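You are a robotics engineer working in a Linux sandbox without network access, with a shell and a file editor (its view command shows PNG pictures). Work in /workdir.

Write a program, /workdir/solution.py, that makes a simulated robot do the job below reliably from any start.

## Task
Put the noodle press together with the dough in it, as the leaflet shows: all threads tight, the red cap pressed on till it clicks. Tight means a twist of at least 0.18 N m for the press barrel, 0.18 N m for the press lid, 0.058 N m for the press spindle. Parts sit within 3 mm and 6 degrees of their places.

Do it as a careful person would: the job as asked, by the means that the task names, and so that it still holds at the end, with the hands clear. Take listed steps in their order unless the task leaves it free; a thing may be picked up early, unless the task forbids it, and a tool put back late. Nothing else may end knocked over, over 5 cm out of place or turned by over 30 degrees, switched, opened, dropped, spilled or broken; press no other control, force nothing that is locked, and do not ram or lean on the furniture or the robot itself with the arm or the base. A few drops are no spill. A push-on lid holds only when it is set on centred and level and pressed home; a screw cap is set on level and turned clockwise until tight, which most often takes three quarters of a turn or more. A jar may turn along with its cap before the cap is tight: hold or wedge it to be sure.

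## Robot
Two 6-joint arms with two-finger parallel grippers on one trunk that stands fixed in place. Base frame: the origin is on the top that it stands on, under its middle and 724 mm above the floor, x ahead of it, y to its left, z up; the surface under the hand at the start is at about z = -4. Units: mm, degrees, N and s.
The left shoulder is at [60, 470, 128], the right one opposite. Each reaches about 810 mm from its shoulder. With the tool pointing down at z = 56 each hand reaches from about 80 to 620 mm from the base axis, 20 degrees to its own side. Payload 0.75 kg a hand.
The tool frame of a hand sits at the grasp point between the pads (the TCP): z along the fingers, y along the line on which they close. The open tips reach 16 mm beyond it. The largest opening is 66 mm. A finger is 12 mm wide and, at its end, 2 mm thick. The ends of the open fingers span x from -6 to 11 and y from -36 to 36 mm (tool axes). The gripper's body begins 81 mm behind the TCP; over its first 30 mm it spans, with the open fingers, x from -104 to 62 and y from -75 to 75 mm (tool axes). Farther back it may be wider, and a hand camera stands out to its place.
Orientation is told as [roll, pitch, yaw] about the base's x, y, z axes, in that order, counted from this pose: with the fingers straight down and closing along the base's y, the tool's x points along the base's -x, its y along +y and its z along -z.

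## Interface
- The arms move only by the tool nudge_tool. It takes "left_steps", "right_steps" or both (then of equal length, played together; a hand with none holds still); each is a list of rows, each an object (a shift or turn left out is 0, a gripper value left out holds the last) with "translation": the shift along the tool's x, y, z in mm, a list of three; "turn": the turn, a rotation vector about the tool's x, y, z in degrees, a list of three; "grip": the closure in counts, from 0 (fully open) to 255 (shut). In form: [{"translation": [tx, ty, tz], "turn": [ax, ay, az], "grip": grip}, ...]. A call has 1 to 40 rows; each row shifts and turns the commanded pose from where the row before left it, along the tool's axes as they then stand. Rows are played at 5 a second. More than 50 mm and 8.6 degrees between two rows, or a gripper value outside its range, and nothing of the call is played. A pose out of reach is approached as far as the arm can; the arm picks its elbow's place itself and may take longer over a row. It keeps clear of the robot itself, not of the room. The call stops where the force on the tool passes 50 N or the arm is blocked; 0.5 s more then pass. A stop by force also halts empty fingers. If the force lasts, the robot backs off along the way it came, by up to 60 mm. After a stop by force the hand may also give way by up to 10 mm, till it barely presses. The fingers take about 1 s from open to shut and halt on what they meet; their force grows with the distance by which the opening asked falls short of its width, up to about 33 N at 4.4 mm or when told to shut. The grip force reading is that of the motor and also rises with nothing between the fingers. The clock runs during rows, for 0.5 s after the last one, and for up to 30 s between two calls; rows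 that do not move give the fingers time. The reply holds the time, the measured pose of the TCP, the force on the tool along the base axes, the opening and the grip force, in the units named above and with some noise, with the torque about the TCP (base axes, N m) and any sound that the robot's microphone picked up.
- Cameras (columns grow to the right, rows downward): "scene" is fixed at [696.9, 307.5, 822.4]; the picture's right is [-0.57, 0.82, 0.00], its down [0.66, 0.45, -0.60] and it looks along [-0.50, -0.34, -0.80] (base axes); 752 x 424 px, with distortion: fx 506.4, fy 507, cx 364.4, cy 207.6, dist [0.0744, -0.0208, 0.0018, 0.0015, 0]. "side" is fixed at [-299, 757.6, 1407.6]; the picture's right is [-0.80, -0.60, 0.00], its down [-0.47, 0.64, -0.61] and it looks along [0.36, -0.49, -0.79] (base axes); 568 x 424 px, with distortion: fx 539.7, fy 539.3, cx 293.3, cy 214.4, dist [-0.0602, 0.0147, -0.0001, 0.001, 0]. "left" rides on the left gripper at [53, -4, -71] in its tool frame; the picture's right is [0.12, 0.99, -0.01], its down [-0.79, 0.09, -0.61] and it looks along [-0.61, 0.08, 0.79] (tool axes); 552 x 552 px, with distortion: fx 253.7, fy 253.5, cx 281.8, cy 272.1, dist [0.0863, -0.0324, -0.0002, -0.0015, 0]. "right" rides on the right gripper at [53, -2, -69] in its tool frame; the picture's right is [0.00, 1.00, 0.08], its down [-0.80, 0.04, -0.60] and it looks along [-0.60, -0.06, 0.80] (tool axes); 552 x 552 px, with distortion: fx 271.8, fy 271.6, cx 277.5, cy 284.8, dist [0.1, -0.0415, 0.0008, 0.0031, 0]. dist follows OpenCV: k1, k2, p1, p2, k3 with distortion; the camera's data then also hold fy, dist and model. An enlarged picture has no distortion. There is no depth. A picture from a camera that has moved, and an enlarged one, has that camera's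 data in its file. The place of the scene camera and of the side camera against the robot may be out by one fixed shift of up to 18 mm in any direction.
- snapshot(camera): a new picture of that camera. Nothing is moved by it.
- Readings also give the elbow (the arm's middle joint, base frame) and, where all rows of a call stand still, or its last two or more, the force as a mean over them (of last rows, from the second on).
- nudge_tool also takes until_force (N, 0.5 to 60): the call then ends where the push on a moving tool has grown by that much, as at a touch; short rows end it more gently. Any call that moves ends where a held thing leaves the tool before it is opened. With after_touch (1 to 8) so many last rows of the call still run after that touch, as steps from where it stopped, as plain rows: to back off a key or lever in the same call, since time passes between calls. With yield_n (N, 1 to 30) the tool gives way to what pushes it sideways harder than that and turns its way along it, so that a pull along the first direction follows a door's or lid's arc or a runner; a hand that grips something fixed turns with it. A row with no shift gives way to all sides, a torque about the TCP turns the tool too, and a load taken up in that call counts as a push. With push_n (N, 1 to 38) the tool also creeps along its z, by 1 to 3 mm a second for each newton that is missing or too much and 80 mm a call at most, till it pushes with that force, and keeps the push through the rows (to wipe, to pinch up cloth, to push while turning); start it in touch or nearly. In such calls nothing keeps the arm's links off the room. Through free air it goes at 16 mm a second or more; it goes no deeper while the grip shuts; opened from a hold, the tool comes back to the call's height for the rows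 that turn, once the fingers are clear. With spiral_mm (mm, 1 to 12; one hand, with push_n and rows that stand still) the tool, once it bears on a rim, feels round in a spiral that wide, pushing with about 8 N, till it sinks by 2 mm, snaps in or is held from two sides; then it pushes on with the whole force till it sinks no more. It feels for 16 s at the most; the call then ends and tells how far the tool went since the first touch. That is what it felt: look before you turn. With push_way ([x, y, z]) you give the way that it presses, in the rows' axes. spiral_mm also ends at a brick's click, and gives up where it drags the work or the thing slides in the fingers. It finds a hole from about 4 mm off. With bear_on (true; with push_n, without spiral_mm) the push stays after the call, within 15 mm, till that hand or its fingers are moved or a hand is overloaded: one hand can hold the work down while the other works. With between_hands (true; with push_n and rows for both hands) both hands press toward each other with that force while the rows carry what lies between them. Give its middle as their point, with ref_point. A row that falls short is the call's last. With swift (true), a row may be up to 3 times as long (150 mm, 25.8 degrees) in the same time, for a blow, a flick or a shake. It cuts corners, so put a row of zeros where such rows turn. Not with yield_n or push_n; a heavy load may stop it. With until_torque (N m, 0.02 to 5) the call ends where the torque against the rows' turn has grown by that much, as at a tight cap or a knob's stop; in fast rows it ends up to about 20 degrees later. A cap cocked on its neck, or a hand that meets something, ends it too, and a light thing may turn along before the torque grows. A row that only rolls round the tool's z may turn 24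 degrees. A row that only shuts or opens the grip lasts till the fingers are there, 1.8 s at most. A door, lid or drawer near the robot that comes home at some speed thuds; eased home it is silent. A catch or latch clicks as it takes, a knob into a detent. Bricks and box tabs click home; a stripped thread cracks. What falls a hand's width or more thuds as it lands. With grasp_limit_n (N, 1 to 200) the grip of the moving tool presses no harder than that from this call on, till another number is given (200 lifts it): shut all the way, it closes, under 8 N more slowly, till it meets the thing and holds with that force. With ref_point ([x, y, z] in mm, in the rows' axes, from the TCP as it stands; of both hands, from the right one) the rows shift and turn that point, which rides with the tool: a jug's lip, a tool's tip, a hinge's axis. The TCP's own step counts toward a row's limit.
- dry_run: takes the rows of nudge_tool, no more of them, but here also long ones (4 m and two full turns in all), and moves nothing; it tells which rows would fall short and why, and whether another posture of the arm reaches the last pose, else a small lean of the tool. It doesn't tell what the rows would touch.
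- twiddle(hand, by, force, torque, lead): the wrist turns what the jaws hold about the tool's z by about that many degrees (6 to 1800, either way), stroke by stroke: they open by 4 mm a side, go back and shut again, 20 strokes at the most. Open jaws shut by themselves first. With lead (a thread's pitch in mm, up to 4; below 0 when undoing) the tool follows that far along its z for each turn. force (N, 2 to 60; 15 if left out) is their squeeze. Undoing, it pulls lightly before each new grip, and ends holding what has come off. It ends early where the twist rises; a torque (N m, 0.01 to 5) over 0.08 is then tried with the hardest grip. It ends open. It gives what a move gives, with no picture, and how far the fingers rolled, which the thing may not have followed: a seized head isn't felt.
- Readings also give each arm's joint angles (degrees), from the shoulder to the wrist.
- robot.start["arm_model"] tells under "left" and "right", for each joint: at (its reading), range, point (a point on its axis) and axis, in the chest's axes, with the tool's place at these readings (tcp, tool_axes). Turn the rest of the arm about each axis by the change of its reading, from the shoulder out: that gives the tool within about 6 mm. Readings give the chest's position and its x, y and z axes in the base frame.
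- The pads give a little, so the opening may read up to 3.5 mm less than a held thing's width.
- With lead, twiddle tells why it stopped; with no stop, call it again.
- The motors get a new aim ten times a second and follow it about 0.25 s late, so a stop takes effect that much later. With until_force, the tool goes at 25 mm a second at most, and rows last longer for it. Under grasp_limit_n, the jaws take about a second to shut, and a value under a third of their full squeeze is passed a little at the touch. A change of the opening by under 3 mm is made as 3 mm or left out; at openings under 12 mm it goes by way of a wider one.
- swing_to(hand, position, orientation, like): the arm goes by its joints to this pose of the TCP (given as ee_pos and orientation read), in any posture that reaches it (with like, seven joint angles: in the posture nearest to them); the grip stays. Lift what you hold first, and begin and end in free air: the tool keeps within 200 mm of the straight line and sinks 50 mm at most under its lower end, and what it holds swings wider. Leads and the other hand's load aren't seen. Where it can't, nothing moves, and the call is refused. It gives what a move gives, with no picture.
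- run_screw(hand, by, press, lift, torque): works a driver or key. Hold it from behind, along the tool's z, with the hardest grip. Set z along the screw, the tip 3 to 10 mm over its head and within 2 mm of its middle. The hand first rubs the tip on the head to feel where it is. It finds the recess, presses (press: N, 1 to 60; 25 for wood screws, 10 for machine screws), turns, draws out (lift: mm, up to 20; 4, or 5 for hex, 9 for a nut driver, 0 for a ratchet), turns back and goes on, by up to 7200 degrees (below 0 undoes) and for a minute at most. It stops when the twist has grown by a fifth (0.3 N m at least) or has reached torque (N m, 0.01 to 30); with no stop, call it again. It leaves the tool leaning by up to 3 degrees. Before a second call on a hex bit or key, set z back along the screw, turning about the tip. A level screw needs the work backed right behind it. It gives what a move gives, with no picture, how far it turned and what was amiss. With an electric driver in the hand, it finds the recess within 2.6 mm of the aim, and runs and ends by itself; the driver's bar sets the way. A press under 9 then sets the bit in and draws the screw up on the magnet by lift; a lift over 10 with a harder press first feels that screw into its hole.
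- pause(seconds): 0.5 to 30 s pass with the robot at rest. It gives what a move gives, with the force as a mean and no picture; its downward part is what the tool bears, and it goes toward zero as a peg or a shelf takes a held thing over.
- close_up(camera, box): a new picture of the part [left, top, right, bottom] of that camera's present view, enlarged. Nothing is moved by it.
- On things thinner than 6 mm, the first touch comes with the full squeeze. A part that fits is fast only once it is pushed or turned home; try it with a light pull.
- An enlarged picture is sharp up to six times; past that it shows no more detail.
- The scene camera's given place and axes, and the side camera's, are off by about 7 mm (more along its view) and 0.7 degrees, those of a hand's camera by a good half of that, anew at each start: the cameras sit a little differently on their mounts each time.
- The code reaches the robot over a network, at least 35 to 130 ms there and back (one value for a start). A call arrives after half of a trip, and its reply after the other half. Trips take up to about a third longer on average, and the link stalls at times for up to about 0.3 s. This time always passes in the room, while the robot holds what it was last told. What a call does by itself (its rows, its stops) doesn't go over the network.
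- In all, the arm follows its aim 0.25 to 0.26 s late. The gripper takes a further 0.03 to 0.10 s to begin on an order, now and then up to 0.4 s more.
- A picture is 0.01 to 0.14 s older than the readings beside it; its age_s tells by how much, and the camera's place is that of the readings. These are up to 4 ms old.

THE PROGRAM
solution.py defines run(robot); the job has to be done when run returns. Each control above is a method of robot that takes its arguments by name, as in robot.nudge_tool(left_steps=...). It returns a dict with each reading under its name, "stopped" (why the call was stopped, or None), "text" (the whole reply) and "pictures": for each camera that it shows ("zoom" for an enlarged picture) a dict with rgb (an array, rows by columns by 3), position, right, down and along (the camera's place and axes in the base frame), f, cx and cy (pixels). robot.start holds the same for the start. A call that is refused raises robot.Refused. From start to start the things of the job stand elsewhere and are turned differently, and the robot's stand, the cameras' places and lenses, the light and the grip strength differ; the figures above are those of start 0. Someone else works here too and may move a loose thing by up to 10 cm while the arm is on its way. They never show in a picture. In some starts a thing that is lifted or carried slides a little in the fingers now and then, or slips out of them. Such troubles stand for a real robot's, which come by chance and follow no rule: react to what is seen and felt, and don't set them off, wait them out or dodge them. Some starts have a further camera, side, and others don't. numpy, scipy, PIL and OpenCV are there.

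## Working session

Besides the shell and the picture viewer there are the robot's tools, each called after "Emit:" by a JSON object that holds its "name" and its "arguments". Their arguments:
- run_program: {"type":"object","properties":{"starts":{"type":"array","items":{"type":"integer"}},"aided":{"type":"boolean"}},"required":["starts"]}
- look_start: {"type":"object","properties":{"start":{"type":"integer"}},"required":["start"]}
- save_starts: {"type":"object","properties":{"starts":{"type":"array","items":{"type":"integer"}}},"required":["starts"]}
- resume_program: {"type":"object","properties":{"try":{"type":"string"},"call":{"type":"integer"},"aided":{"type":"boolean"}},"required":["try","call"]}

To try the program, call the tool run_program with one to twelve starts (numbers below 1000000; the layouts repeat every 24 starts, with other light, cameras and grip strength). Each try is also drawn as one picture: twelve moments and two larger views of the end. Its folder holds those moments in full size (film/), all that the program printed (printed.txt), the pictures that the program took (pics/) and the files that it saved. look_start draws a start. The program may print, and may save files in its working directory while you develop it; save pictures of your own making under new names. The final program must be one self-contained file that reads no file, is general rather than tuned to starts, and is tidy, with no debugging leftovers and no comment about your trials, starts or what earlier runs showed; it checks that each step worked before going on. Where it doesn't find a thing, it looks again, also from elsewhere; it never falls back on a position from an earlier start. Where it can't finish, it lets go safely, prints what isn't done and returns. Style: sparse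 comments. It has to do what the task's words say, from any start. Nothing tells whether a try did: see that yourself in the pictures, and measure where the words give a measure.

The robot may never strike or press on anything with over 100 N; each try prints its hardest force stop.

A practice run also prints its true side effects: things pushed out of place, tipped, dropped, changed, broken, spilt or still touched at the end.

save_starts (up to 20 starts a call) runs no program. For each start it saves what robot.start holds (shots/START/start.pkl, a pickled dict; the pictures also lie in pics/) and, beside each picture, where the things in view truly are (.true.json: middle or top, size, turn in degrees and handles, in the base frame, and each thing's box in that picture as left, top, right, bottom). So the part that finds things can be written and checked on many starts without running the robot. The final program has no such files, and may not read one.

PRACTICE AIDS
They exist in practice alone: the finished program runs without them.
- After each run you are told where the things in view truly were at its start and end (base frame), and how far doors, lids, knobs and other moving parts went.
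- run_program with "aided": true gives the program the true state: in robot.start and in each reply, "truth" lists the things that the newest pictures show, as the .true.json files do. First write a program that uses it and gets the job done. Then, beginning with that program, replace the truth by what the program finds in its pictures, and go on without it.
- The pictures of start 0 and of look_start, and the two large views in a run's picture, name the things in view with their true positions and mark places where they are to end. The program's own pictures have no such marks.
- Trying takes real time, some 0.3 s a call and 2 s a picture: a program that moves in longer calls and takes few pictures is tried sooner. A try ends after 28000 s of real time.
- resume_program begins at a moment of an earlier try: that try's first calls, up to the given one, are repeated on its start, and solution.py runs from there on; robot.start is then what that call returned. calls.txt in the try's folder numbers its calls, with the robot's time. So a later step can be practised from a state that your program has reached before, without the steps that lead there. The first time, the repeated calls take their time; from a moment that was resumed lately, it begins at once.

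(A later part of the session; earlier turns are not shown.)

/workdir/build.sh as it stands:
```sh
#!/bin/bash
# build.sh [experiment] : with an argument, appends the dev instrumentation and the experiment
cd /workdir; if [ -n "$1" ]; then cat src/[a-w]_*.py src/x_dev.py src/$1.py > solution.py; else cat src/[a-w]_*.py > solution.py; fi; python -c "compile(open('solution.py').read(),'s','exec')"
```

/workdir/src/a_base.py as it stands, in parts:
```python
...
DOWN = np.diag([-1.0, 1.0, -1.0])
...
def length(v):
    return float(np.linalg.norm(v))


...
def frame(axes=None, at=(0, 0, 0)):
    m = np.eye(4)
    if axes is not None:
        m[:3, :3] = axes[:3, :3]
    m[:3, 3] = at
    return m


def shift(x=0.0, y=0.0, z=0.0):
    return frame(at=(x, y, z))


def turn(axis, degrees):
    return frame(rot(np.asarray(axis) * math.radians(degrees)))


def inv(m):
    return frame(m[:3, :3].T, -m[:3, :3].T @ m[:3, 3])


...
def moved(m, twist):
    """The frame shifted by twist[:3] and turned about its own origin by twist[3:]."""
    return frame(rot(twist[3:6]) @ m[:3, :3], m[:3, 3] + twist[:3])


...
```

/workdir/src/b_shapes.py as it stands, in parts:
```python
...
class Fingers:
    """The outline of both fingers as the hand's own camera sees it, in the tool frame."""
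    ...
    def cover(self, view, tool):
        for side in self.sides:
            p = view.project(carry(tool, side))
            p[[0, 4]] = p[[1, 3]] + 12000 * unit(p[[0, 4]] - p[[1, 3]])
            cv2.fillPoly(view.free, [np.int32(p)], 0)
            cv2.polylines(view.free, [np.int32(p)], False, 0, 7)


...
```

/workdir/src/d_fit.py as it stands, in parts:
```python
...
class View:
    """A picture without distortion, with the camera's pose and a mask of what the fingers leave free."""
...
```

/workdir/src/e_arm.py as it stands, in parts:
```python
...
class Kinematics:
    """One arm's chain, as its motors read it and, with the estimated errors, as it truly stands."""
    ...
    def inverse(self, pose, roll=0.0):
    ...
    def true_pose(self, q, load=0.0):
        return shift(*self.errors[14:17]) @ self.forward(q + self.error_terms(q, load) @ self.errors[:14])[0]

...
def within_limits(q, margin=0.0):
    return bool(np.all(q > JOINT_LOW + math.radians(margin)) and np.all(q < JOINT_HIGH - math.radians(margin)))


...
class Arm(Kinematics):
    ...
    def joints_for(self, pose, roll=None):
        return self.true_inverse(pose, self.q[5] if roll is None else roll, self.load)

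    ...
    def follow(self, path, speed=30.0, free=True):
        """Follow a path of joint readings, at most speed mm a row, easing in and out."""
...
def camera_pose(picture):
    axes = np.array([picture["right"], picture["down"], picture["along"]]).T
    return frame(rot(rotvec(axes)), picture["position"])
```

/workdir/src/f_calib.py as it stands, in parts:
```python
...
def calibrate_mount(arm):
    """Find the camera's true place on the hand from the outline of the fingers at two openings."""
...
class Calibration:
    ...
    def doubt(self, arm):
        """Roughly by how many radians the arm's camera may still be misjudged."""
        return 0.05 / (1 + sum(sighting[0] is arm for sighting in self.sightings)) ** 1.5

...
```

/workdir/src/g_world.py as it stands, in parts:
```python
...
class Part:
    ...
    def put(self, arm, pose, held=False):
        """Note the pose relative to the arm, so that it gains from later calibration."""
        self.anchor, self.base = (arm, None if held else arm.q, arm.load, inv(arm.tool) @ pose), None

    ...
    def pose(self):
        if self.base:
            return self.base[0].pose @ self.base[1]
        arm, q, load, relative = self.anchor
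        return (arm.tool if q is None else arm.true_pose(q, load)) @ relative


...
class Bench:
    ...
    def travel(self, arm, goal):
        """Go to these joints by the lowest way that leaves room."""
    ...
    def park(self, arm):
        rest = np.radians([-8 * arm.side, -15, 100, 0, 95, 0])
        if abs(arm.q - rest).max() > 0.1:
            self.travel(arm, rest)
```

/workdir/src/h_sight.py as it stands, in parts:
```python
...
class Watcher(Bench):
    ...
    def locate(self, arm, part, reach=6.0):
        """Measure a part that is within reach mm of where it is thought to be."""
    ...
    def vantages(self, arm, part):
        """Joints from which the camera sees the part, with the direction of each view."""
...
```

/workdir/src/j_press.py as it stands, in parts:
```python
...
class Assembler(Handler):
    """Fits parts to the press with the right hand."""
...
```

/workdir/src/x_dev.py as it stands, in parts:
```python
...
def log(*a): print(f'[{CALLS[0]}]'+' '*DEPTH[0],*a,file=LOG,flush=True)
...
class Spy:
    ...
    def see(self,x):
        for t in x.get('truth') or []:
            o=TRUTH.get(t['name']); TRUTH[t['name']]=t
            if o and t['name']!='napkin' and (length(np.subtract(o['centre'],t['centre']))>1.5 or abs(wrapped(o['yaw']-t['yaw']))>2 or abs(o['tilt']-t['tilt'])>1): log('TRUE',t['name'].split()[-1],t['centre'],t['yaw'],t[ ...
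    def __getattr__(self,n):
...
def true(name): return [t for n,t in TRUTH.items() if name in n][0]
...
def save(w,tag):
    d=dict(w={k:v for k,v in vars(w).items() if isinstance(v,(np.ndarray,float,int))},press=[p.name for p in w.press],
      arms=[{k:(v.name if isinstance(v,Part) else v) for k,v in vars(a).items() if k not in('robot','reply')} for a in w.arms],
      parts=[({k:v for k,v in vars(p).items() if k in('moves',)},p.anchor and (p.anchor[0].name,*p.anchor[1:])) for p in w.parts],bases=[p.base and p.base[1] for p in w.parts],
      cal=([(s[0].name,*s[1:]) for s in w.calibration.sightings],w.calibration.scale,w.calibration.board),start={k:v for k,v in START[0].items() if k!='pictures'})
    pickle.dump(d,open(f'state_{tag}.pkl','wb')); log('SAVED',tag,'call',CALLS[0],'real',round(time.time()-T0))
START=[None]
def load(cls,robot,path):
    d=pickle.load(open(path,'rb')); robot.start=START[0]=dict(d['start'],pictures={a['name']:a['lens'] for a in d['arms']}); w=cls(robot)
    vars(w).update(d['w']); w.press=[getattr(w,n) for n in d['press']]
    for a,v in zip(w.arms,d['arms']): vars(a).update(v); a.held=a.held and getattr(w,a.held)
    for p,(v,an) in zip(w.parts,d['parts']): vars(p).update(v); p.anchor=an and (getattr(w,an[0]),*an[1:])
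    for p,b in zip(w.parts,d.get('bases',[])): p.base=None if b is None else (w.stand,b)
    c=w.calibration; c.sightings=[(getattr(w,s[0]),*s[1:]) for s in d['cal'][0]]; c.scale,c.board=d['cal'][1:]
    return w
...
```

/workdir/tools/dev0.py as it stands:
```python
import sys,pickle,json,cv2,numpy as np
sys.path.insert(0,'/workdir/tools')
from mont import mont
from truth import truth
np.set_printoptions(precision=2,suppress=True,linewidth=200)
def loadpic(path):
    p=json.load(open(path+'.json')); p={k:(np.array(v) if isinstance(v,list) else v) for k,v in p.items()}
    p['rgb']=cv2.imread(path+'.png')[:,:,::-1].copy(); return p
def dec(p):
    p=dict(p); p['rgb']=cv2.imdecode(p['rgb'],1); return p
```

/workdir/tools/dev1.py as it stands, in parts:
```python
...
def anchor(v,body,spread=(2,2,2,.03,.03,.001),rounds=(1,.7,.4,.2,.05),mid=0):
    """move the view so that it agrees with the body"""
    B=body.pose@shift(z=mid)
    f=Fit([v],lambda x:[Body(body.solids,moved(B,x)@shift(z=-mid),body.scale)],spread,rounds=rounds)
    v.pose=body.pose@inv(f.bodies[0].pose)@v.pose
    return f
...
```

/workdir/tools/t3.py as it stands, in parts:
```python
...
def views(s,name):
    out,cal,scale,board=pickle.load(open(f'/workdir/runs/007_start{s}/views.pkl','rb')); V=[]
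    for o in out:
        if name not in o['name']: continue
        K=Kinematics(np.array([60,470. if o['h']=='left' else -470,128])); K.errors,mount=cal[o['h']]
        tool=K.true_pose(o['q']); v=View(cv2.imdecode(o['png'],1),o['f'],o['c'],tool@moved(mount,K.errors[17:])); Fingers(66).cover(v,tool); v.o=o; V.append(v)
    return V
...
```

View /workdir/v/a.jpg

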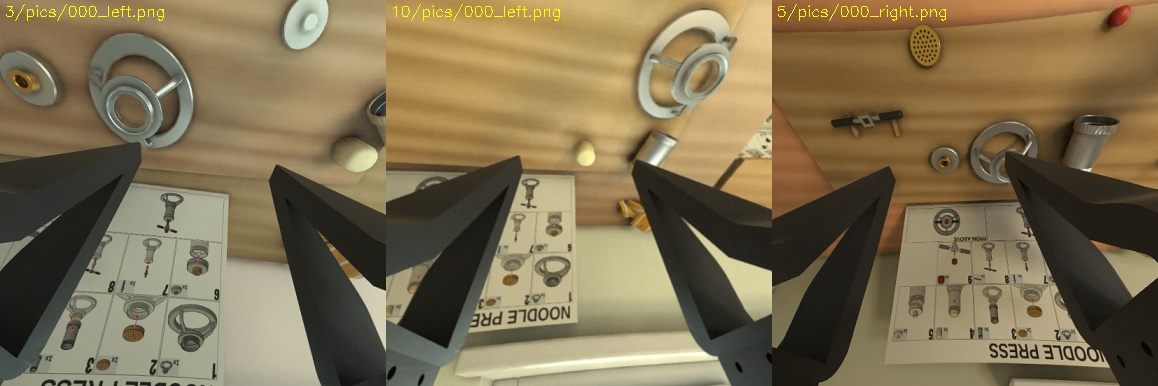

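View /workdir/v/b.jpg

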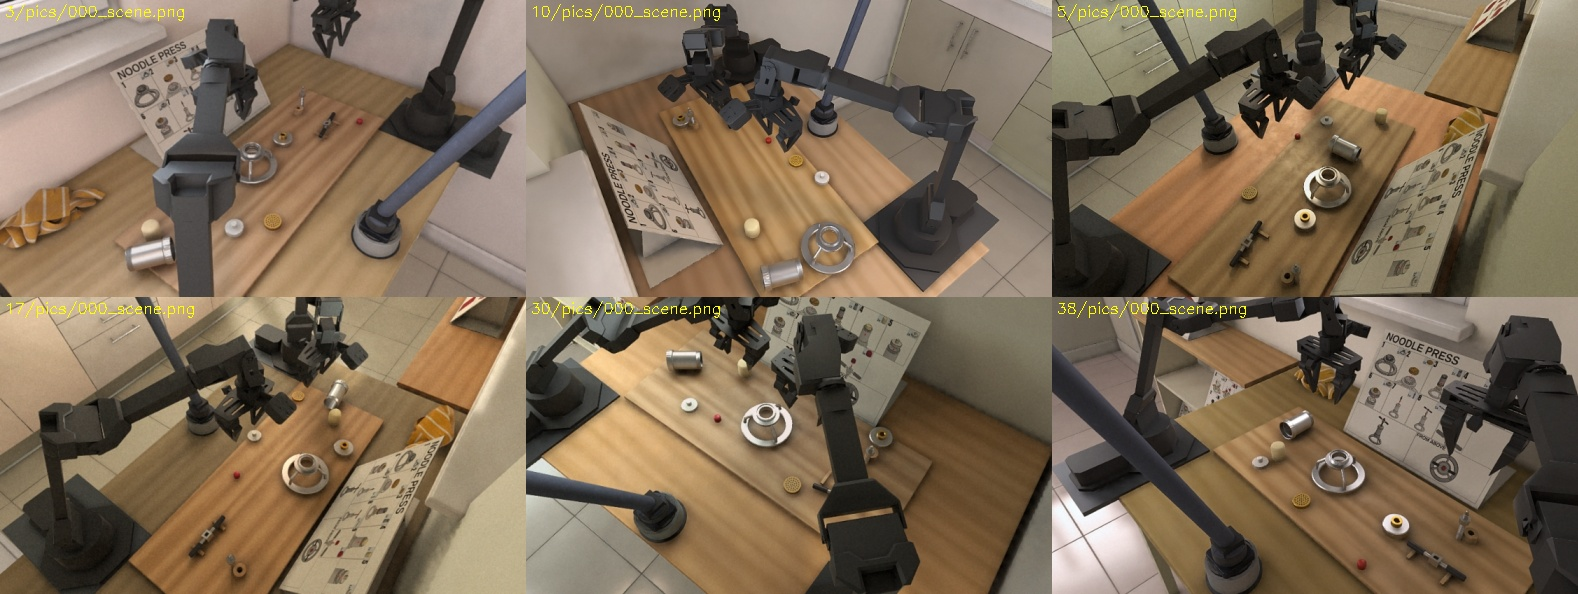

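```bash
cd /workdir && python - <<'E'
import pickle,numpy as np
L=np.array([[*(d:=pickle.load(open(f'shots/{s}/start.pkl','rb')))['left_ee_pos'],*d['right_ee_pos']] for s in range(40)]); print(L.min(0),L.max(0))
E
cat > src/x11.py <<'E'
def run(robot):
    START[0]=robot.start; w=Assembler(Spy(robot)); out=[]
    for a in w.arms:
        a.follow([np.radians([-35*a.side,0,90,0,90,0])],40); calibrate_mount(a)
    for a in w.arms:
        for x,y,z,yaw in((243,200,310,0),(405,220,290,180)):
            q=a.joints_for(shift(x,y*a.side,z)@turn(Z,yaw)@frame(DOWN),0); log(np.degrees(q),within_limits(q)); a.follow([q],40)
            for box in([0,0,552,552],[0,0,340,340],[212,0,552,340]):
                p=a.robot.close_up(camera=a.name,box=box)['pictures']['zoom']
                out.append(dict(h=a.name,q=a.inverse(camera_pose(p)@inv(a.given_mount),a.q[5]),gap=a.gap,png=cv2.imencode('.png',p['rgb'])[1],f=p['f'],c=(p['cx'],p['cy'])))
        w.park(a)
    a.robot.snapshot(camera='scene'); T=dict(TRUTH)
    def dump(): pickle.dump((out,{a.name:(a.errors,a.mount) for a in w.arms},w.scale,w.level,T),open('survey.pkl','wb'))
    dump(); log('real',time.time()-T0)
    b=true('board'); w.board=shift(*b['centre'][:2])@turn(Z,b['yaw']+90)
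    for p in w.parts:
        t=true(p.name); m=shift(*t['centre'])@turn(Z,t['yaw'])@(turn(X,t['tilt']) if p is w.handle else turn(Y,t['tilt']))@shift(z=-p.height*w.scale/2)
        p.put(w.arms[int(m[1,3]<0)],m)
    for a in w.arms:
        marks=sorted((w.stand,w.die,w.piston,w.lid),key=lambda p:length(p.pose[:2,3]-a.shoulder[:2])-300*(p is w.stand))[:2]
        for p,n in zip(marks,(4,2)):
            V=w.vantages(a,p)
            for k in np.linspace(0,len(V)-1,n+2)[1:-1].round().astype(int) if V else []:
                w.travel(a,V[k][0]); w.locate(a,p,45 if w.calibration.doubt(a)>.02 or p.anchor[0] is not a or n==2 else 20)
        w.park(a)
    dump(); save(w,'cal'); print('scale %.3f %.3f level %.1f'%(w.scale,b['size'][0]/820,w.level),true('stand')['foot_top_z'][0],w.calibration.misses.round(0),round(time.time()-T0))
E
./build.sh x11
```

```text
[ 273.6   14.7  201.3  275.7 -420.2  230.4] [396.  469.5 287.9 396.2 -30.9 346.5]
```

Emit:
{"name": "run_program", "arguments": {"starts": [48,49,50], "aided": true}}

```text
start 48: the program ran to its end; ended at 104 s after 55 calls; force stops 0; side effects: none; picture: runs/022_start48/film.png
truly, at the start (base frame, mm): noodle press stand middle [399.0, -136.0, 42.0], turned -6.0 degrees; brass noodle die middle [240.0, -102.0, 12.0], turned -10.0 degrees; noodle dough middle [354.0, 313.0, 30.0], turned -97.0 degrees; white piston middle [220.0, 215.0, 19.0], turned -142.0 degrees; black cross handle middle [345.0, -275.0, 21.0], turned 83.0 degrees; press barrel middle [318.0, 235.0, 34.0], turned -105.0 degrees; press lid middle [379.0, 137.0, 21.0], turned -150.0 degrees; press spindle middle [454.0, -255.0, 50.0], turned 60.0 degrees; red end cap middle [273.0, -237.0, 14.0], turned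 -34.0 degrees; beech board middle [360.0, -31.0, 12.0], turned -86.0 degrees; noodle press leaflet middle [632.0, -47.0, 128.0], turned -87.0 degrees
truly, at the end (base frame, mm): noodle press stand middle [399.0, -136.0, 42.0], turned -6.0 degrees; brass noodle die middle [283.0, -144.0, 12.0], turned -11.0 degrees; noodle dough middle [354.0, 313.0, 30.0], turned -97.0 degrees; white piston middle [220.0, 215.0, 19.0], turned -142.0 degrees; black cross handle middle [345.0, -275.0, 21.0], turned 83.0 degrees; press barrel middle [318.0, 235.0, 34.0], turned -105.0 degrees; press lid middle [379.0, 137.0, 21.0], turned -150.0 degrees; press spindle middle [454.0, -255.0, 50.0], turned 60.0 degrees; red end cap middle [273.0, -237.0, 14.0], turned -34.0 degrees; napkin middle [628.0, 441.0, 16.0], its own corners [[594.0, 322.0, 5.0], [624.0, 403.0, -4.0], [655.0, 533.0, -4.0], [579.0, 412.0, 21.0]], 17% lying open
scale 0.944 0.940 level 7.6 7.0 [2. 1. 0. 0. 0. 0. 0. 0. 0. 0.] 85

start 49: the program ran to its end; ended at 102 s after 55 calls; force stops 0; side effects: none; picture: runs/022_start49/film.png
truly, at the start (base frame, mm): noodle press stand middle [402.0, -17.0, 38.0], turned -29.0 degrees; brass noodle die middle [271.0, 133.0, 8.0], turned 33.0 degrees; noodle dough middle [326.0, -157.0, 27.0], turned 34.0 degrees; white piston middle [240.0, 238.0, 16.0], turned 157.0 degrees; black cross handle middle [328.0, -301.0, 17.0], turned -85.0 degrees; press barrel middle [400.0, 197.0, 31.0], turned 72.0 degrees; press lid middle [500.0, -318.0, 18.0], turned 106.0 degrees; press spindle middle [443.0, -331.0, 46.0], turned -158.0 degrees; red end cap middle [287.0, -25.0, 11.0], turned 147.0 degrees; beech board middle [346.0, -62.0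, 8.0], turned -85.0 degrees; noodle press leaflet middle [633.0, -38.0, 125.0], turned -83.0 degrees
truly, at the end (base frame, mm): noodle press stand middle [402.0, -17.0, 38.0], turned -29.0 degrees; brass noodle die middle [271.0, 133.0, 8.0], turned 33.0 degrees; noodle dough middle [326.0, -157.0, 27.0], turned 34.0 degrees; white piston middle [240.0, 238.0, 16.0], turned 157.0 degrees; black cross handle middle [328.0, -301.0, 17.0], turned -85.0 degrees; press barrel middle [400.0, 197.0, 31.0], turned 72.0 degrees; press lid middle [500.0, -318.0, 18.0], turned 106.0 degrees; press spindle middle [443.0, -331.0, 46.0], turned -158.0 degrees; red end cap middle [287.0, -25.0, 11.0], turned 147.0 degrees; napkin middle [629.0, 422.0, 13.0], its own corners [[597.0, 303.0, 1.0], [626.0, 385.0, -8.0], [656.0, 515.0, -8.0], [581.0, 393.0, 18.0]], 17% lying open; beech board middle [346.0, -62.0, 8.0], turned -85.0 degrees
scale 0.958 0.949 level 5.7 3.0 [1. 0. 0. 0. 1. 0. 1. 1. 0. 0.] 82

start 50: the program ran to its end; ended at 99 s after 55 calls; force stops 0; side effects: none; picture: runs/022_start50/film.png
truly, at the start (base frame, mm): noodle press stand middle [343.0, -61.0, 47.0], turned 5.0 degrees; brass noodle die middle [214.0, 89.0, 16.0], turned -26.0 degrees; noodle dough middle [482.0, 29.0, 36.0], turned -49.0 degrees; white piston middle [222.0, 203.0, 24.0], turned -62.0 degrees; black cross handle middle [316.0, -270.0, 26.0], turned 90.0 degrees; press barrel middle [452.0, 265.0, 40.0], turned -63.0 degrees; press lid middle [370.0, -181.0, 26.0], turned -115.0 degrees; press spindle middle [421.0, -266.0, 56.0], turned 99.0 degrees; red end cap middle [278.0, 153.0, 19.0], turned 11.0 degrees; beech board middle [357.0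, -27.0, 16.0], turned -90.0 degrees; noodle press leaflet middle [621.0, -42.0, 133.0], turned -90.0 degrees
truly, at the end (base frame, mm): noodle press stand middle [343.0, -61.0, 47.0], turned 5.0 degrees; brass noodle die middle [214.0, 89.0, 16.0], turned -26.0 degrees; noodle dough middle [482.0, 29.0, 36.0], turned -49.0 degrees; white piston middle [222.0, 203.0, 24.0], turned -62.0 degrees; black cross handle middle [316.0, -270.0, 26.0], turned 90.0 degrees; press barrel middle [452.0, 265.0, 40.0], turned -63.0 degrees; press lid middle [370.0, -181.0, 26.0], turned -115.0 degrees; press spindle middle [421.0, -266.0, 56.0], turned 99.0 degrees; red end cap middle [278.0, 153.0, 19.0], turned 11.0 degrees; napkin middle [662.0, 422.0, 21.0], its own corners [[618.0, 306.0, 9.0], [655.0, 385.0, 0.0], [696.0, 512.0, 0.0], [610.0, 397.0, 26.0]], 17% lying open
scale 0.976 0.971 level 13.0 12.0 [0. 0. 1. 0. 1. 1. 0. 0. 0. 0.] 83
```

```bash
cd /workdir; grep -E "True|False|real" runs/022_start48/log.txt | head -8
```

```text
[10] [-55.87  -4.37  79.29   0.   105.08 -55.87] True
[14] [-35.93  15.97  56.64   0.   107.39 144.07] True
[19] [ 55.87  -4.37  79.29   0.   105.08  55.87] True
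[23] [  35.93   15.97   56.64    0.    107.39 -144.07] True
[29] real 37.23369312286377
[31]  -> locate True
[33]  -> locate True
[35]  -> locate True
```

Emit:
{"name": "run_program", "arguments": {"starts": [51,52,53,54,55,56,57,58,59,60,61,62], "aided": true}}

```text
start 51: the program ran to its end; ended at 100 s after 55 calls; force stops 0; side effects: none; picture: runs/023_start51/film.png
truly, at the start (base frame, mm): noodle press stand middle [364.0, 4.0, 46.0], turned 34.0 degrees; brass noodle die middle [207.0, 118.0, 16.0], turned 77.0 degrees; noodle dough middle [399.0, 310.0, 35.0], turned 26.0 degrees; white piston middle [267.0, 185.0, 23.0], turned 135.0 degrees; black cross handle middle [290.0, -262.0, 25.0], turned 102.0 degrees; press barrel middle [353.0, 349.0, 38.0], turned 49.0 degrees; press lid middle [360.0, -131.0, 25.0], turned 38.0 degrees; press spindle middle [407.0, -297.0, 54.0], turned -46.0 degrees; red end cap middle [222.0, -344.0, 19.0], turned -173.0 degrees; beech board middle [317.0, -21.0, 16.0], turned -89.0 degrees; noodle press leaflet middle [610.0, -58.0, 132.0], turned -91.0 degrees
truly, at the end (base frame, mm): noodle press stand middle [364.0, 4.0, 46.0], turned 34.0 degrees; brass noodle die middle [207.0, 118.0, 16.0], turned 77.0 degrees; noodle dough middle [399.0, 310.0, 35.0], turned 26.0 degrees; white piston middle [267.0, 185.0, 23.0], turned 135.0 degrees; black cross handle middle [290.0, -262.0, 25.0], turned 102.0 degrees; press barrel middle [353.0, 349.0, 38.0], turned 49.0 degrees; press lid middle [360.0, -131.0, 25.0], turned 38.0 degrees; press spindle middle [407.0, -297.0, 54.0], turned -46.0 degrees; red end cap middle [222.0, -344.0, 19.0], turned -173.0 degrees; napkin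 middle [646.0, 415.0, 21.0], its own corners [[602.0, 300.0, 9.0], [639.0, 378.0, 0.0], [681.0, 505.0, 0.0], [595.0, 391.0, 26.0]], 17% lying open
scale 0.949 0.941 level 13.2 11.0 [1. 1. 1. 1. 0. 3. 1. 0. 1. 1. 1. 0.] 93

start 52: the program ran to its end; ended at 86 s after 47 calls; force stops 0; side effects: none; picture: runs/023_start52/film.png
truly, at the start (base frame, mm): noodle press stand middle [323.0, 31.0, 40.0], turned 74.0 degrees; brass noodle die middle [186.0, 118.0, 10.0], turned -51.0 degrees; noodle dough middle [413.0, 292.0, 29.0], turned -147.0 degrees; white piston middle [206.0, 318.0, 18.0], turned 42.0 degrees; black cross handle middle [273.0, -245.0, 17.0], turned -49.0 degrees; press barrel middle [338.0, 305.0, 33.0], turned 108.0 degrees; press lid middle [372.0, -154.0, 20.0], turned 41.0 degrees; press spindle middle [395.0, -258.0, 48.0], turned 152.0 degrees; red end cap middle [163.0, -159.0, 13.0], turned -95.0 degrees; beech board middle [328.0, -2.0, 10.0], turned -93.0 degrees; noodle press leaflet middle [591.0, -29.0, 127.0], turned -93.0 degrees
truly, at the end (base frame, mm): noodle press stand middle [323.0, 31.0, 40.0], turned 74.0 degrees; brass noodle die middle [186.0, 118.0, 10.0], turned -51.0 degrees; noodle dough middle [413.0, 292.0, 29.0], turned -147.0 degrees; white piston middle [206.0, 318.0, 18.0], turned 42.0 degrees; black cross handle middle [273.0, -245.0, 17.0], turned -49.0 degrees; press barrel middle [338.0, 305.0, 33.0], turned 108.0 degrees; press lid middle [372.0, -154.0, 20.0], turned 41.0 degrees; press spindle middle [395.0, -258.0, 48.0], turned 152.0 degrees; red end cap middle [163.0, -159.0, 13.0], turned -95.0 degrees; napkin middle [651.0, 433.0, 15.0], its own corners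 [[603.0, 319.0, 4.0], [643.0, 396.0, -5.0], [690.0, 522.0, -5.0], [599.0, 411.0, 20.0]], 17% lying open
scale 0.933 0.934 level 5.6 6.0 [0. 0. 1. 0. 0. 0.] 79

start 53: the program ran to its end; ended at 102 s after 55 calls; force stops 0; side effects: none; picture: runs/023_start53/film.png
truly, at the start (base frame, mm): noodle press stand middle [393.0, 1.0, 40.0], turned -79.0 degrees; brass noodle die middle [214.0, -124.0, 9.0], turned 89.0 degrees; noodle dough middle [416.0, 345.0, 28.0], turned 125.0 degrees; white piston middle [259.0, 249.0, 17.0], turned -70.0 degrees; black cross handle middle [302.0, -246.0, 18.0], turned 94.0 degrees; press barrel middle [377.0, 143.0, 32.0], turned -2.0 degrees; press lid middle [392.0, -120.0, 19.0], turned -51.0 degrees; press spindle middle [452.0, -257.0, 48.0], turned -107.0 degrees; red end cap middle [212.0, 135.0, 12.0], turned 149.0 degrees; beech board middle [360.0, -8.0, 9.0], turned -92.0 degrees; noodle press leaflet middle [631.0, -40.0, 126.0], turned -92.0 degrees
truly, at the end (base frame, mm): noodle press stand middle [393.0, 1.0, 40.0], turned -79.0 degrees; brass noodle die middle [214.0, -124.0, 9.0], turned 89.0 degrees; noodle dough middle [416.0, 345.0, 28.0], turned 125.0 degrees; white piston middle [259.0, 249.0, 17.0], turned -70.0 degrees; black cross handle middle [302.0, -246.0, 18.0], turned 94.0 degrees; press barrel middle [377.0, 143.0, 32.0], turned -2.0 degrees; press lid middle [392.0, -120.0, 19.0], turned -51.0 degrees; press spindle middle [452.0, -257.0, 48.0], turned -107.0 degrees; red end cap middle [212.0, 135.0, 12.0], turned 149.0 degrees; napkin middle [676.0, 433.0, 14.0], its own corners [[630.0, 318.0, 3.0], [668.0, 396.0, -6.0], [713.0, 522.0, -6.0],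 [624.0, 410.0, 19.0]], 17% lying open
scale 0.954 0.948 level 6.4 4.0 [ 0.  0.  1.  1.  0.  0.  1.  1.  0.  1.  2. 21.] 93

start 54: the program ran to its end; ended at 101 s after 55 calls; force stops 0; side effects: none; picture: runs/023_start54/film.png
truly, at the start (base frame, mm): noodle press stand middle [347.0, -27.0, 41.0], turned 34.0 degrees; brass noodle die middle [255.0, -188.0, 10.0], turned 24.0 degrees; noodle dough middle [446.0, 140.0, 29.0], turned 33.0 degrees; white piston middle [262.0, 179.0, 18.0], turned -106.0 degrees; black cross handle middle [301.0, -290.0, 17.0], turned 105.0 degrees; press barrel middle [357.0, 290.0, 33.0], turned -47.0 degrees; press lid middle [504.0, -286.0, 20.0], turned -17.0 degrees; press spindle middle [422.0, -294.0, 49.0], turned -74.0 degrees; red end cap middle [279.0, 91.0, 13.0], turned 135.0 degrees; beech board middle [352.0, -38.0, 10.0], turned -87.0 degrees; noodle press leaflet middle [617.0, -40.0, 126.0], turned -87.0 degrees
truly, at the end (base frame, mm): noodle press stand middle [347.0, -27.0, 41.0], turned 34.0 degrees; brass noodle die middle [255.0, -188.0, 10.0], turned 24.0 degrees; noodle dough middle [446.0, 140.0, 29.0], turned 33.0 degrees; white piston middle [262.0, 179.0, 18.0], turned -106.0 degrees; black cross handle middle [301.0, -290.0, 17.0], turned 105.0 degrees; press barrel middle [357.0, 290.0, 33.0], turned -47.0 degrees; press lid middle [504.0, -286.0, 20.0], turned -17.0 degrees; press spindle middle [422.0, -294.0, 49.0], turned -74.0 degrees; red end cap middle [279.0, 91.0, 13.0], turned 135.0 degrees; napkin middle [634.0, 425.0, 15.0], its own corners [[597.0, 307.0, 3.0], [630.0, 387.0, -6.0], [665.0, 517.0, -6.0], [585.0, 398.0, 20.0]], 17% lying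 open
scale 0.968 0.963 level 7.9 5.0 [ 1.  1.  1.  1.  1.  1.  0.  0.  1. 12.] 93

start 55: the program ran to its end; ended at 101 s after 55 calls; force stops 0; side effects: none; picture: runs/023_start55/film.png
truly, at the start (base frame, mm): noodle press stand middle [371.0, -11.0, 38.0], turned 91.0 degrees; brass noodle die middle [287.0, 333.0, 8.0], turned 70.0 degrees; noodle dough middle [413.0, 119.0, 27.0], turned -15.0 degrees; white piston middle [177.0, 133.0, 15.0], turned 104.0 degrees; black cross handle middle [309.0, -241.0, 14.0], turned 115.0 degrees; press barrel middle [468.0, 328.0, 29.0], turned 9.0 degrees; press lid middle [368.0, -152.0, 17.0], turned 87.0 degrees; press spindle middle [394.0, -260.0, 46.0], turned 53.0 degrees; red end cap middle [230.0, 41.0, 11.0], turned -153.0 degrees; beech board middle [327.0, -3.0, 8.0], turned -89.0 degrees; noodle press leaflet middle [592.0, -10.0, 124.0], turned -89.0 degrees
truly, at the end (base frame, mm): noodle press stand middle [371.0, -11.0, 38.0], turned 91.0 degrees; brass noodle die middle [287.0, 333.0, 8.0], turned 70.0 degrees; noodle dough middle [413.0, 119.0, 27.0], turned -15.0 degrees; white piston middle [177.0, 133.0, 15.0], turned 104.0 degrees; black cross handle middle [309.0, -241.0, 14.0], turned 115.0 degrees; press barrel middle [468.0, 328.0, 29.0], turned 9.0 degrees; press lid middle [368.0, -152.0, 17.0], turned 87.0 degrees; press spindle middle [394.0, -260.0, 46.0], turned 53.0 degrees; red end cap middle [230.0, 41.0, 11.0], turned -153.0 degrees; napkin middle [619.0, 454.0, 13.0], its own corners [[579.0, 337.0, 1.0], [614.0, 417.0, -8.0], [651.0, 545.0, -8.0], [569.0, 428.0, 18.0]], 17% lying open
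scale 0.944 0.944 level 6.1 3.0 [1. 1. 1. 5. 0. 0. 1. 0. 0. 0. 1. 1.] 91

start 56: the program ran to its end; ended at 100 s after 55 calls; force stops 0; side effects: none; picture: runs/023_start56/film.png
truly, at the start (base frame, mm): noodle press stand middle [323.0, -31.0, 40.0], turned -85.0 degrees; brass noodle die middle [172.0, 110.0, 9.0], turned -28.0 degrees; noodle dough middle [434.0, 264.0, 29.0], turned 49.0 degrees; white piston middle [245.0, 173.0, 17.0], turned 67.0 degrees; black cross handle middle [279.0, -274.0, 19.0], turned 93.0 degrees; press barrel middle [285.0, 322.0, 33.0], turned -25.0 degrees; press lid middle [348.0, -334.0, 19.0], turned 115.0 degrees; press spindle middle [405.0, -265.0, 49.0], turned -90.0 degrees; red end cap middle [214.0, -75.0, 12.0], turned 138.0 degrees; beech board middle [307.0, -30.0, 9.0], turned -87.0 degrees; noodle press leaflet middle [597.0, 33.0, 126.0], turned -85.0 degrees
truly, at the end (base frame, mm): noodle press stand middle [323.0, -31.0, 40.0], turned -85.0 degrees; brass noodle die middle [172.0, 110.0, 9.0], turned -28.0 degrees; noodle dough middle [434.0, 264.0, 29.0], turned 49.0 degrees; white piston middle [245.0, 173.0, 17.0], turned 67.0 degrees; black cross handle middle [279.0, -274.0, 19.0], turned 93.0 degrees; press barrel middle [285.0, 322.0, 33.0], turned -25.0 degrees; press lid middle [348.0, -334.0, 19.0], turned 115.0 degrees; press spindle middle [405.0, -265.0, 49.0], turned -90.0 degrees; red end cap middle [214.0, -75.0, 12.0], turned 138.0 degrees; napkin middle [603.0, 474.0, 14.0], its own corners [[568.0, 355.0, 2.0], [599.0, 436.0, -6.0], [632.0, 566.0, -6.0], [554.0, 446.0, 19.0]], 17% lying open
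scale 0.967 0.967 level 6.7 5.0 [1. 0. 1. 0. 3. 2. 2. 5. 1. 2. 1. 2.] 89

start 57: the program ran to its end; ended at 101 s after 55 calls; force stops 0; side effects: none; picture: runs/023_start57/film.png
truly, at the start (base frame, mm): noodle press stand middle [397.0, -45.0, 46.0], turned -43.0 degrees; brass noodle die middle [202.0, 263.0, 15.0], turned -21.0 degrees; noodle dough middle [397.0, 318.0, 34.0], turned 41.0 degrees; white piston middle [203.0, 98.0, 23.0], turned 48.0 degrees; black cross handle middle [300.0, -297.0, 24.0], turned 89.0 degrees; press barrel middle [332.0, 239.0, 38.0], turned 65.0 degrees; press lid middle [435.0, -215.0, 25.0], turned -151.0 degrees; press spindle middle [445.0, -285.0, 54.0], turned 91.0 degrees; red end cap middle [219.0, -253.0, 18.0], turned -74.0 degrees; beech board middle [342.0, -54.0, 15.0], turned -86.0 degrees; noodle press leaflet middle [621.0, -53.0, 132.0], turned -88.0 degrees
truly, at the end (base frame, mm): noodle press stand middle [397.0, -45.0, 46.0], turned -43.0 degrees; brass noodle die middle [202.0, 263.0, 15.0], turned -21.0 degrees; noodle dough middle [397.0, 318.0, 34.0], turned 41.0 degrees; white piston middle [203.0, 98.0, 23.0], turned 48.0 degrees; black cross handle middle [300.0, -297.0, 24.0], turned 89.0 degrees; press barrel middle [332.0, 239.0, 38.0], turned 65.0 degrees; press lid middle [435.0, -215.0, 25.0], turned -151.0 degrees; press spindle middle [445.0, -285.0, 54.0], turned 91.0 degrees; red end cap middle [219.0, -253.0, 18.0], turned -74.0 degrees; napkin middle [643.0, 412.0, 20.0], its own corners [[605.0, 294.0, 8.0], [638.0, 374.0, -1.0], [674.0, 503.0, -1.0], [593.0, 385.0, 25.0]], 17% lying open
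scale 0.950 0.956 level 11.6 10.0 [6. 2. 1. 2. 0. 1. 2. 1. 2. 0. 2. 1.] 88

start 58: the program ran to its end; ended at 87 s after 51 calls; force stops 0; side effects: none; picture: runs/023_start58/film.png
truly, at the start (base frame, mm): noodle press stand middle [285.0, 361.0, 41.0], turned -79.0 degrees; brass noodle die middle [180.0, 82.0, 10.0], turned -156.0 degrees; noodle dough middle [419.0, 208.0, 30.0], turned 0.0 degrees; white piston middle [156.0, 182.0, 18.0], turned 145.0 degrees; black cross handle middle [261.0, -224.0, 20.0], turned 77.0 degrees; press barrel middle [424.0, 353.0, 34.0], turned 159.0 degrees; press lid middle [395.0, -295.0, 20.0], turned 47.0 degrees; press spindle middle [370.0, -252.0, 50.0], turned 1.0 degrees; red end cap middle [202.0, -43.0, 13.0], turned 142.0 degrees; beech board middle [304.0, 17.0, 10.0], turned -94.0 degrees; noodle press leaflet middle [586.0, -24.0, 126.0], turned -92.0 degrees
truly, at the end (base frame, mm): noodle press stand middle [285.0, 361.0, 41.0], turned -79.0 degrees; brass noodle die middle [180.0, 82.0, 10.0], turned -156.0 degrees; noodle dough middle [419.0, 208.0, 30.0], turned 0.0 degrees; white piston middle [156.0, 182.0, 18.0], turned 145.0 degrees; black cross handle middle [261.0, -224.0, 20.0], turned 77.0 degrees; press barrel middle [424.0, 353.0, 34.0], turned 159.0 degrees; press lid middle [395.0, -295.0, 20.0], turned 47.0 degrees; press spindle middle [370.0, -252.0, 50.0], turned 1.0 degrees; red end cap middle [202.0, -43.0, 13.0], turned 142.0 degrees; napkin middle [644.0, 437.0, 14.0], its own corners [[597.0, 323.0, 3.0], [636.0, 400.0, -6.0], [682.0, 526.0, -6.0], [592.0, 415.0, 19.0]], 17% lying open
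scale 0.974 0.979 level 7.8 5.0 [0. 1. 1. 0. 3. 1. 1. 2. 2. 0.] 78

start 59: the program ran to its end; ended at 100 s after 55 calls; force stops 0; side effects: none; picture: runs/023_start59/film.png
truly, at the start (base frame, mm): noodle press stand middle [353.0, 27.0, 38.0], turned -87.0 degrees; brass noodle die middle [266.0, 199.0, 8.0], turned 134.0 degrees; noodle dough middle [390.0, 152.0, 27.0], turned 60.0 degrees; white piston middle [229.0, 309.0, 15.0], turned 24.0 degrees; black cross handle middle [258.0, -221.0, 17.0], turned -97.0 degrees; press barrel middle [459.0, 332.0, 31.0], turned 41.0 degrees; press lid middle [331.0, -112.0, 17.0], turned 163.0 degrees; press spindle middle [364.0, -230.0, 47.0], turned 144.0 degrees; red end cap middle [203.0, 194.0, 11.0], turned -49.0 degrees; beech board middle [327.0, 12.0, 8.0], turned -97.0 degrees; noodle press leaflet middle [615.0, -29.0, 124.0], turned -95.0 degrees
truly, at the end (base frame, mm): noodle press stand middle [353.0, 27.0, 38.0], turned -87.0 degrees; brass noodle die middle [266.0, 199.0, 8.0], turned 134.0 degrees; noodle dough middle [390.0, 152.0, 27.0], turned 60.0 degrees; white piston middle [229.0, 309.0, 15.0], turned 24.0 degrees; black cross handle middle [258.0, -221.0, 17.0], turned -97.0 degrees; press barrel middle [459.0, 332.0, 31.0], turned 41.0 degrees; press lid middle [331.0, -112.0, 17.0], turned 163.0 degrees; press spindle middle [364.0, -230.0, 47.0], turned 144.0 degrees; red end cap middle [203.0, 194.0, 11.0], turned -49.0 degrees; napkin middle [690.0, 417.0, 12.0], its own corners [[637.0, 305.0, 1.0], [681.0, 381.0, -8.0], [733.0, 504.0, -8.0], [637.0, 397.0, 17.0]], 17% lying open
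scale 0.971 0.959 level 5.7 3.0 [2. 1. 0. 0. 0. 2. 0. 1. 1. 0.] 90

start 60: the program ran to its end; ended at 101 s after 55 calls; force stops 0; side effects: none; picture: runs/023_start60/film.png
truly, at the start (base frame, mm): noodle press stand middle [293.0, -21.0, 43.0], turned -98.0 degrees; brass noodle die middle [169.0, 258.0, 14.0], turned -57.0 degrees; noodle dough middle [337.0, -124.0, 32.0], turned 19.0 degrees; white piston middle [268.0, 248.0, 21.0], turned 178.0 degrees; black cross handle middle [292.0, -289.0, 23.0], turned -88.0 degrees; press barrel middle [446.0, 264.0, 36.0], turned -73.0 degrees; press lid middle [415.0, -115.0, 23.0], turned -81.0 degrees; press spindle middle [401.0, -283.0, 51.0], turned 54.0 degrees; red end cap middle [187.0, -180.0, 17.0], turned -70.0 degrees; beech board middle [322.0, -57.0, 14.0], turned -88.0 degrees; noodle press leaflet middle [601.0, -23.0, 131.0], turned -89.0 degrees
truly, at the end (base frame, mm): noodle press stand middle [293.0, -21.0, 43.0], turned -98.0 degrees; brass noodle die middle [169.0, 258.0, 14.0], turned -57.0 degrees; noodle dough middle [337.0, -124.0, 32.0], turned 19.0 degrees; white piston middle [268.0, 248.0, 21.0], turned 178.0 degrees; black cross handle middle [292.0, -289.0, 23.0], turned -88.0 degrees; press barrel middle [446.0, 264.0, 36.0], turned -73.0 degrees; press lid middle [415.0, -115.0, 23.0], turned -81.0 degrees; press spindle middle [401.0, -283.0, 51.0], turned 54.0 degrees; red end cap middle [187.0, -180.0, 17.0], turned -70.0 degrees; napkin middle [615.0, 440.0, 19.0], its own corners [[577.0, 322.0, 8.0], [610.0, 403.0, -1.0], [645.0, 532.0, -1.0], [565.0, 413.0, 24.0]], 17% lying open
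scale 0.922 0.923 level 9.9 9.0 [2. 2. 1. 2. 1. 1. 1. 0. 0. 0. 2. 3.] 90

start 61: the program ran to its end; ended at 99 s after 55 calls; force stops 0; side effects: none; picture: runs/023_start61/film.png
truly, at the start (base frame, mm): noodle press stand middle [386.0, 43.0, 37.0], turned -107.0 degrees; brass noodle die middle [259.0, 89.0, 7.0], turned -101.0 degrees; noodle dough middle [376.0, 332.0, 26.0], turned -167.0 degrees; white piston middle [256.0, 316.0, 15.0], turned 78.0 degrees; black cross handle middle [315.0, -261.0, 16.0], turned 100.0 degrees; press barrel middle [424.0, 232.0, 29.0], turned 106.0 degrees; press lid middle [403.0, -164.0, 16.0], turned 92.0 degrees; press spindle middle [431.0, -245.0, 45.0], turned -125.0 degrees; red end cap middle [209.0, 58.0, 10.0], turned 116.0 degrees; beech board middle [356.0, -13.0, 7.0], turned -88.0 degrees; noodle press leaflet middle [626.0, -26.0, 124.0], turned -88.0 degrees
truly, at the end (base frame, mm): noodle press stand middle [386.0, 43.0, 37.0], turned -107.0 degrees; brass noodle die middle [259.0, 89.0, 7.0], turned -101.0 degrees; noodle dough middle [376.0, 332.0, 26.0], turned -167.0 degrees; white piston middle [256.0, 316.0, 15.0], turned 78.0 degrees; black cross handle middle [315.0, -261.0, 16.0], turned 100.0 degrees; press barrel middle [424.0, 232.0, 29.0], turned 106.0 degrees; press lid middle [403.0, -164.0, 16.0], turned 92.0 degrees; press spindle middle [431.0, -245.0, 45.0], turned -125.0 degrees; red end cap middle [209.0, 58.0, 10.0], turned 116.0 degrees; napkin middle [649.0, 438.0, 12.0], its own corners [[610.0, 321.0, 1.0], [644.0, 401.0, -8.0], [680.0, 530.0, -8.0], [599.0, 412.0, 17.0]], 17% lying open
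scale 0.931 0.930 level 7.5 2.0 [1. 1. 0. 1. 0. 2. 1. 1. 0. 0. 0. 2.] 86

start 62: the program ran to its end; ended at 102 s after 55 calls; force stops 0; side effects: none; picture: runs/023_start62/film.png
truly, at the start (base frame, mm): noodle press stand middle [341.0, 41.0, 39.0], turned 28.0 degrees; brass noodle die middle [215.0, 39.0, 10.0], turned 170.0 degrees; noodle dough middle [278.0, 199.0, 28.0], turned -135.0 degrees; white piston middle [228.0, 212.0, 17.0], turned 116.0 degrees; black cross handle middle [295.0, -263.0, 19.0], turned 94.0 degrees; press barrel middle [389.0, 251.0, 32.0], turned 3.0 degrees; press lid middle [311.0, -157.0, 19.0], turned -35.0 degrees; press spindle middle [386.0, -262.0, 47.0], turned 34.0 degrees; red end cap middle [187.0, -169.0, 12.0], turned 62.0 degrees; beech board middle [324.0, -28.0, 10.0], turned -91.0 degrees; noodle press leaflet middle [593.0, -38.0, 126.0], turned -90.0 degrees
truly, at the end (base frame, mm): noodle press stand middle [341.0, 41.0, 39.0], turned 28.0 degrees; brass noodle die middle [215.0, 39.0, 10.0], turned 170.0 degrees; noodle dough middle [278.0, 199.0, 28.0], turned -135.0 degrees; white piston middle [228.0, 212.0, 17.0], turned 116.0 degrees; black cross handle middle [295.0, -263.0, 19.0], turned 94.0 degrees; press barrel middle [389.0, 251.0, 32.0], turned 3.0 degrees; press lid middle [311.0, -157.0, 19.0], turned -35.0 degrees; press spindle middle [386.0, -262.0, 47.0], turned 34.0 degrees; red end cap middle [187.0, -169.0, 12.0], turned 62.0 degrees; napkin middle [634.0, 425.0, 15.0], its own corners [[591.0, 309.0, 3.0], [628.0, 388.0, -6.0], [669.0, 516.0, -6.0], [583.0, 401.0, 20.0]], 17% lying open
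scale 0.934 0.926 level 5.6 5.0 [1. 0. 1. 0. 1. 1. 2. 2. 0. 0.] 91
```

```bash
cd /workdir && cat > tools/s1.py <<'E'
from dev1 import *
import pickle,glob
def survey(s,calibrated=True):
    out,cal,scale,level,T=pickle.load(open(glob.glob(f'/workdir/runs/02[23]_start{s}/survey.pkl')[0],'rb')); V=[]
    for o in out:
        K=Kinematics(np.array([60,470. if o['h']=='left' else -470,128])); e,mount=cal[o['h']]; K.errors=e*calibrated
        tool=K.true_pose(o['q']); v=View(cv2.imdecode(o['png'],1),o['f'],o['c'],tool@moved(mount,K.errors[17:])); Fingers(o['gap']).cover(v,tool)
        K.errors=e; v.good=K.true_pose(o['q'])@moved(mount,e[17:]); V.append(v)
    return V,scale,level,T
if __name__=='__main__':
    rows=[]
    for s in (48,52,58):
        V=survey(s)[0]; rows.append(np.hstack([cv2.resize(v.rgb[:,:,::-1],None,fx=.8,fy=.8,interpolation=cv2.INTER_AREA) for v in V[::3]]))
    cv2.imwrite('/workdir/v/a.jpg',np.vstack(rows)); print([(v.f,v.centre) for v in V[:3]])
E
cd tools && python s1.py
```

```text
[(250.6, array([263.7, 267.9])), (402.4, array([422.4, 429.2])), (402.9, array([ 89.4, 429.3]))]
```

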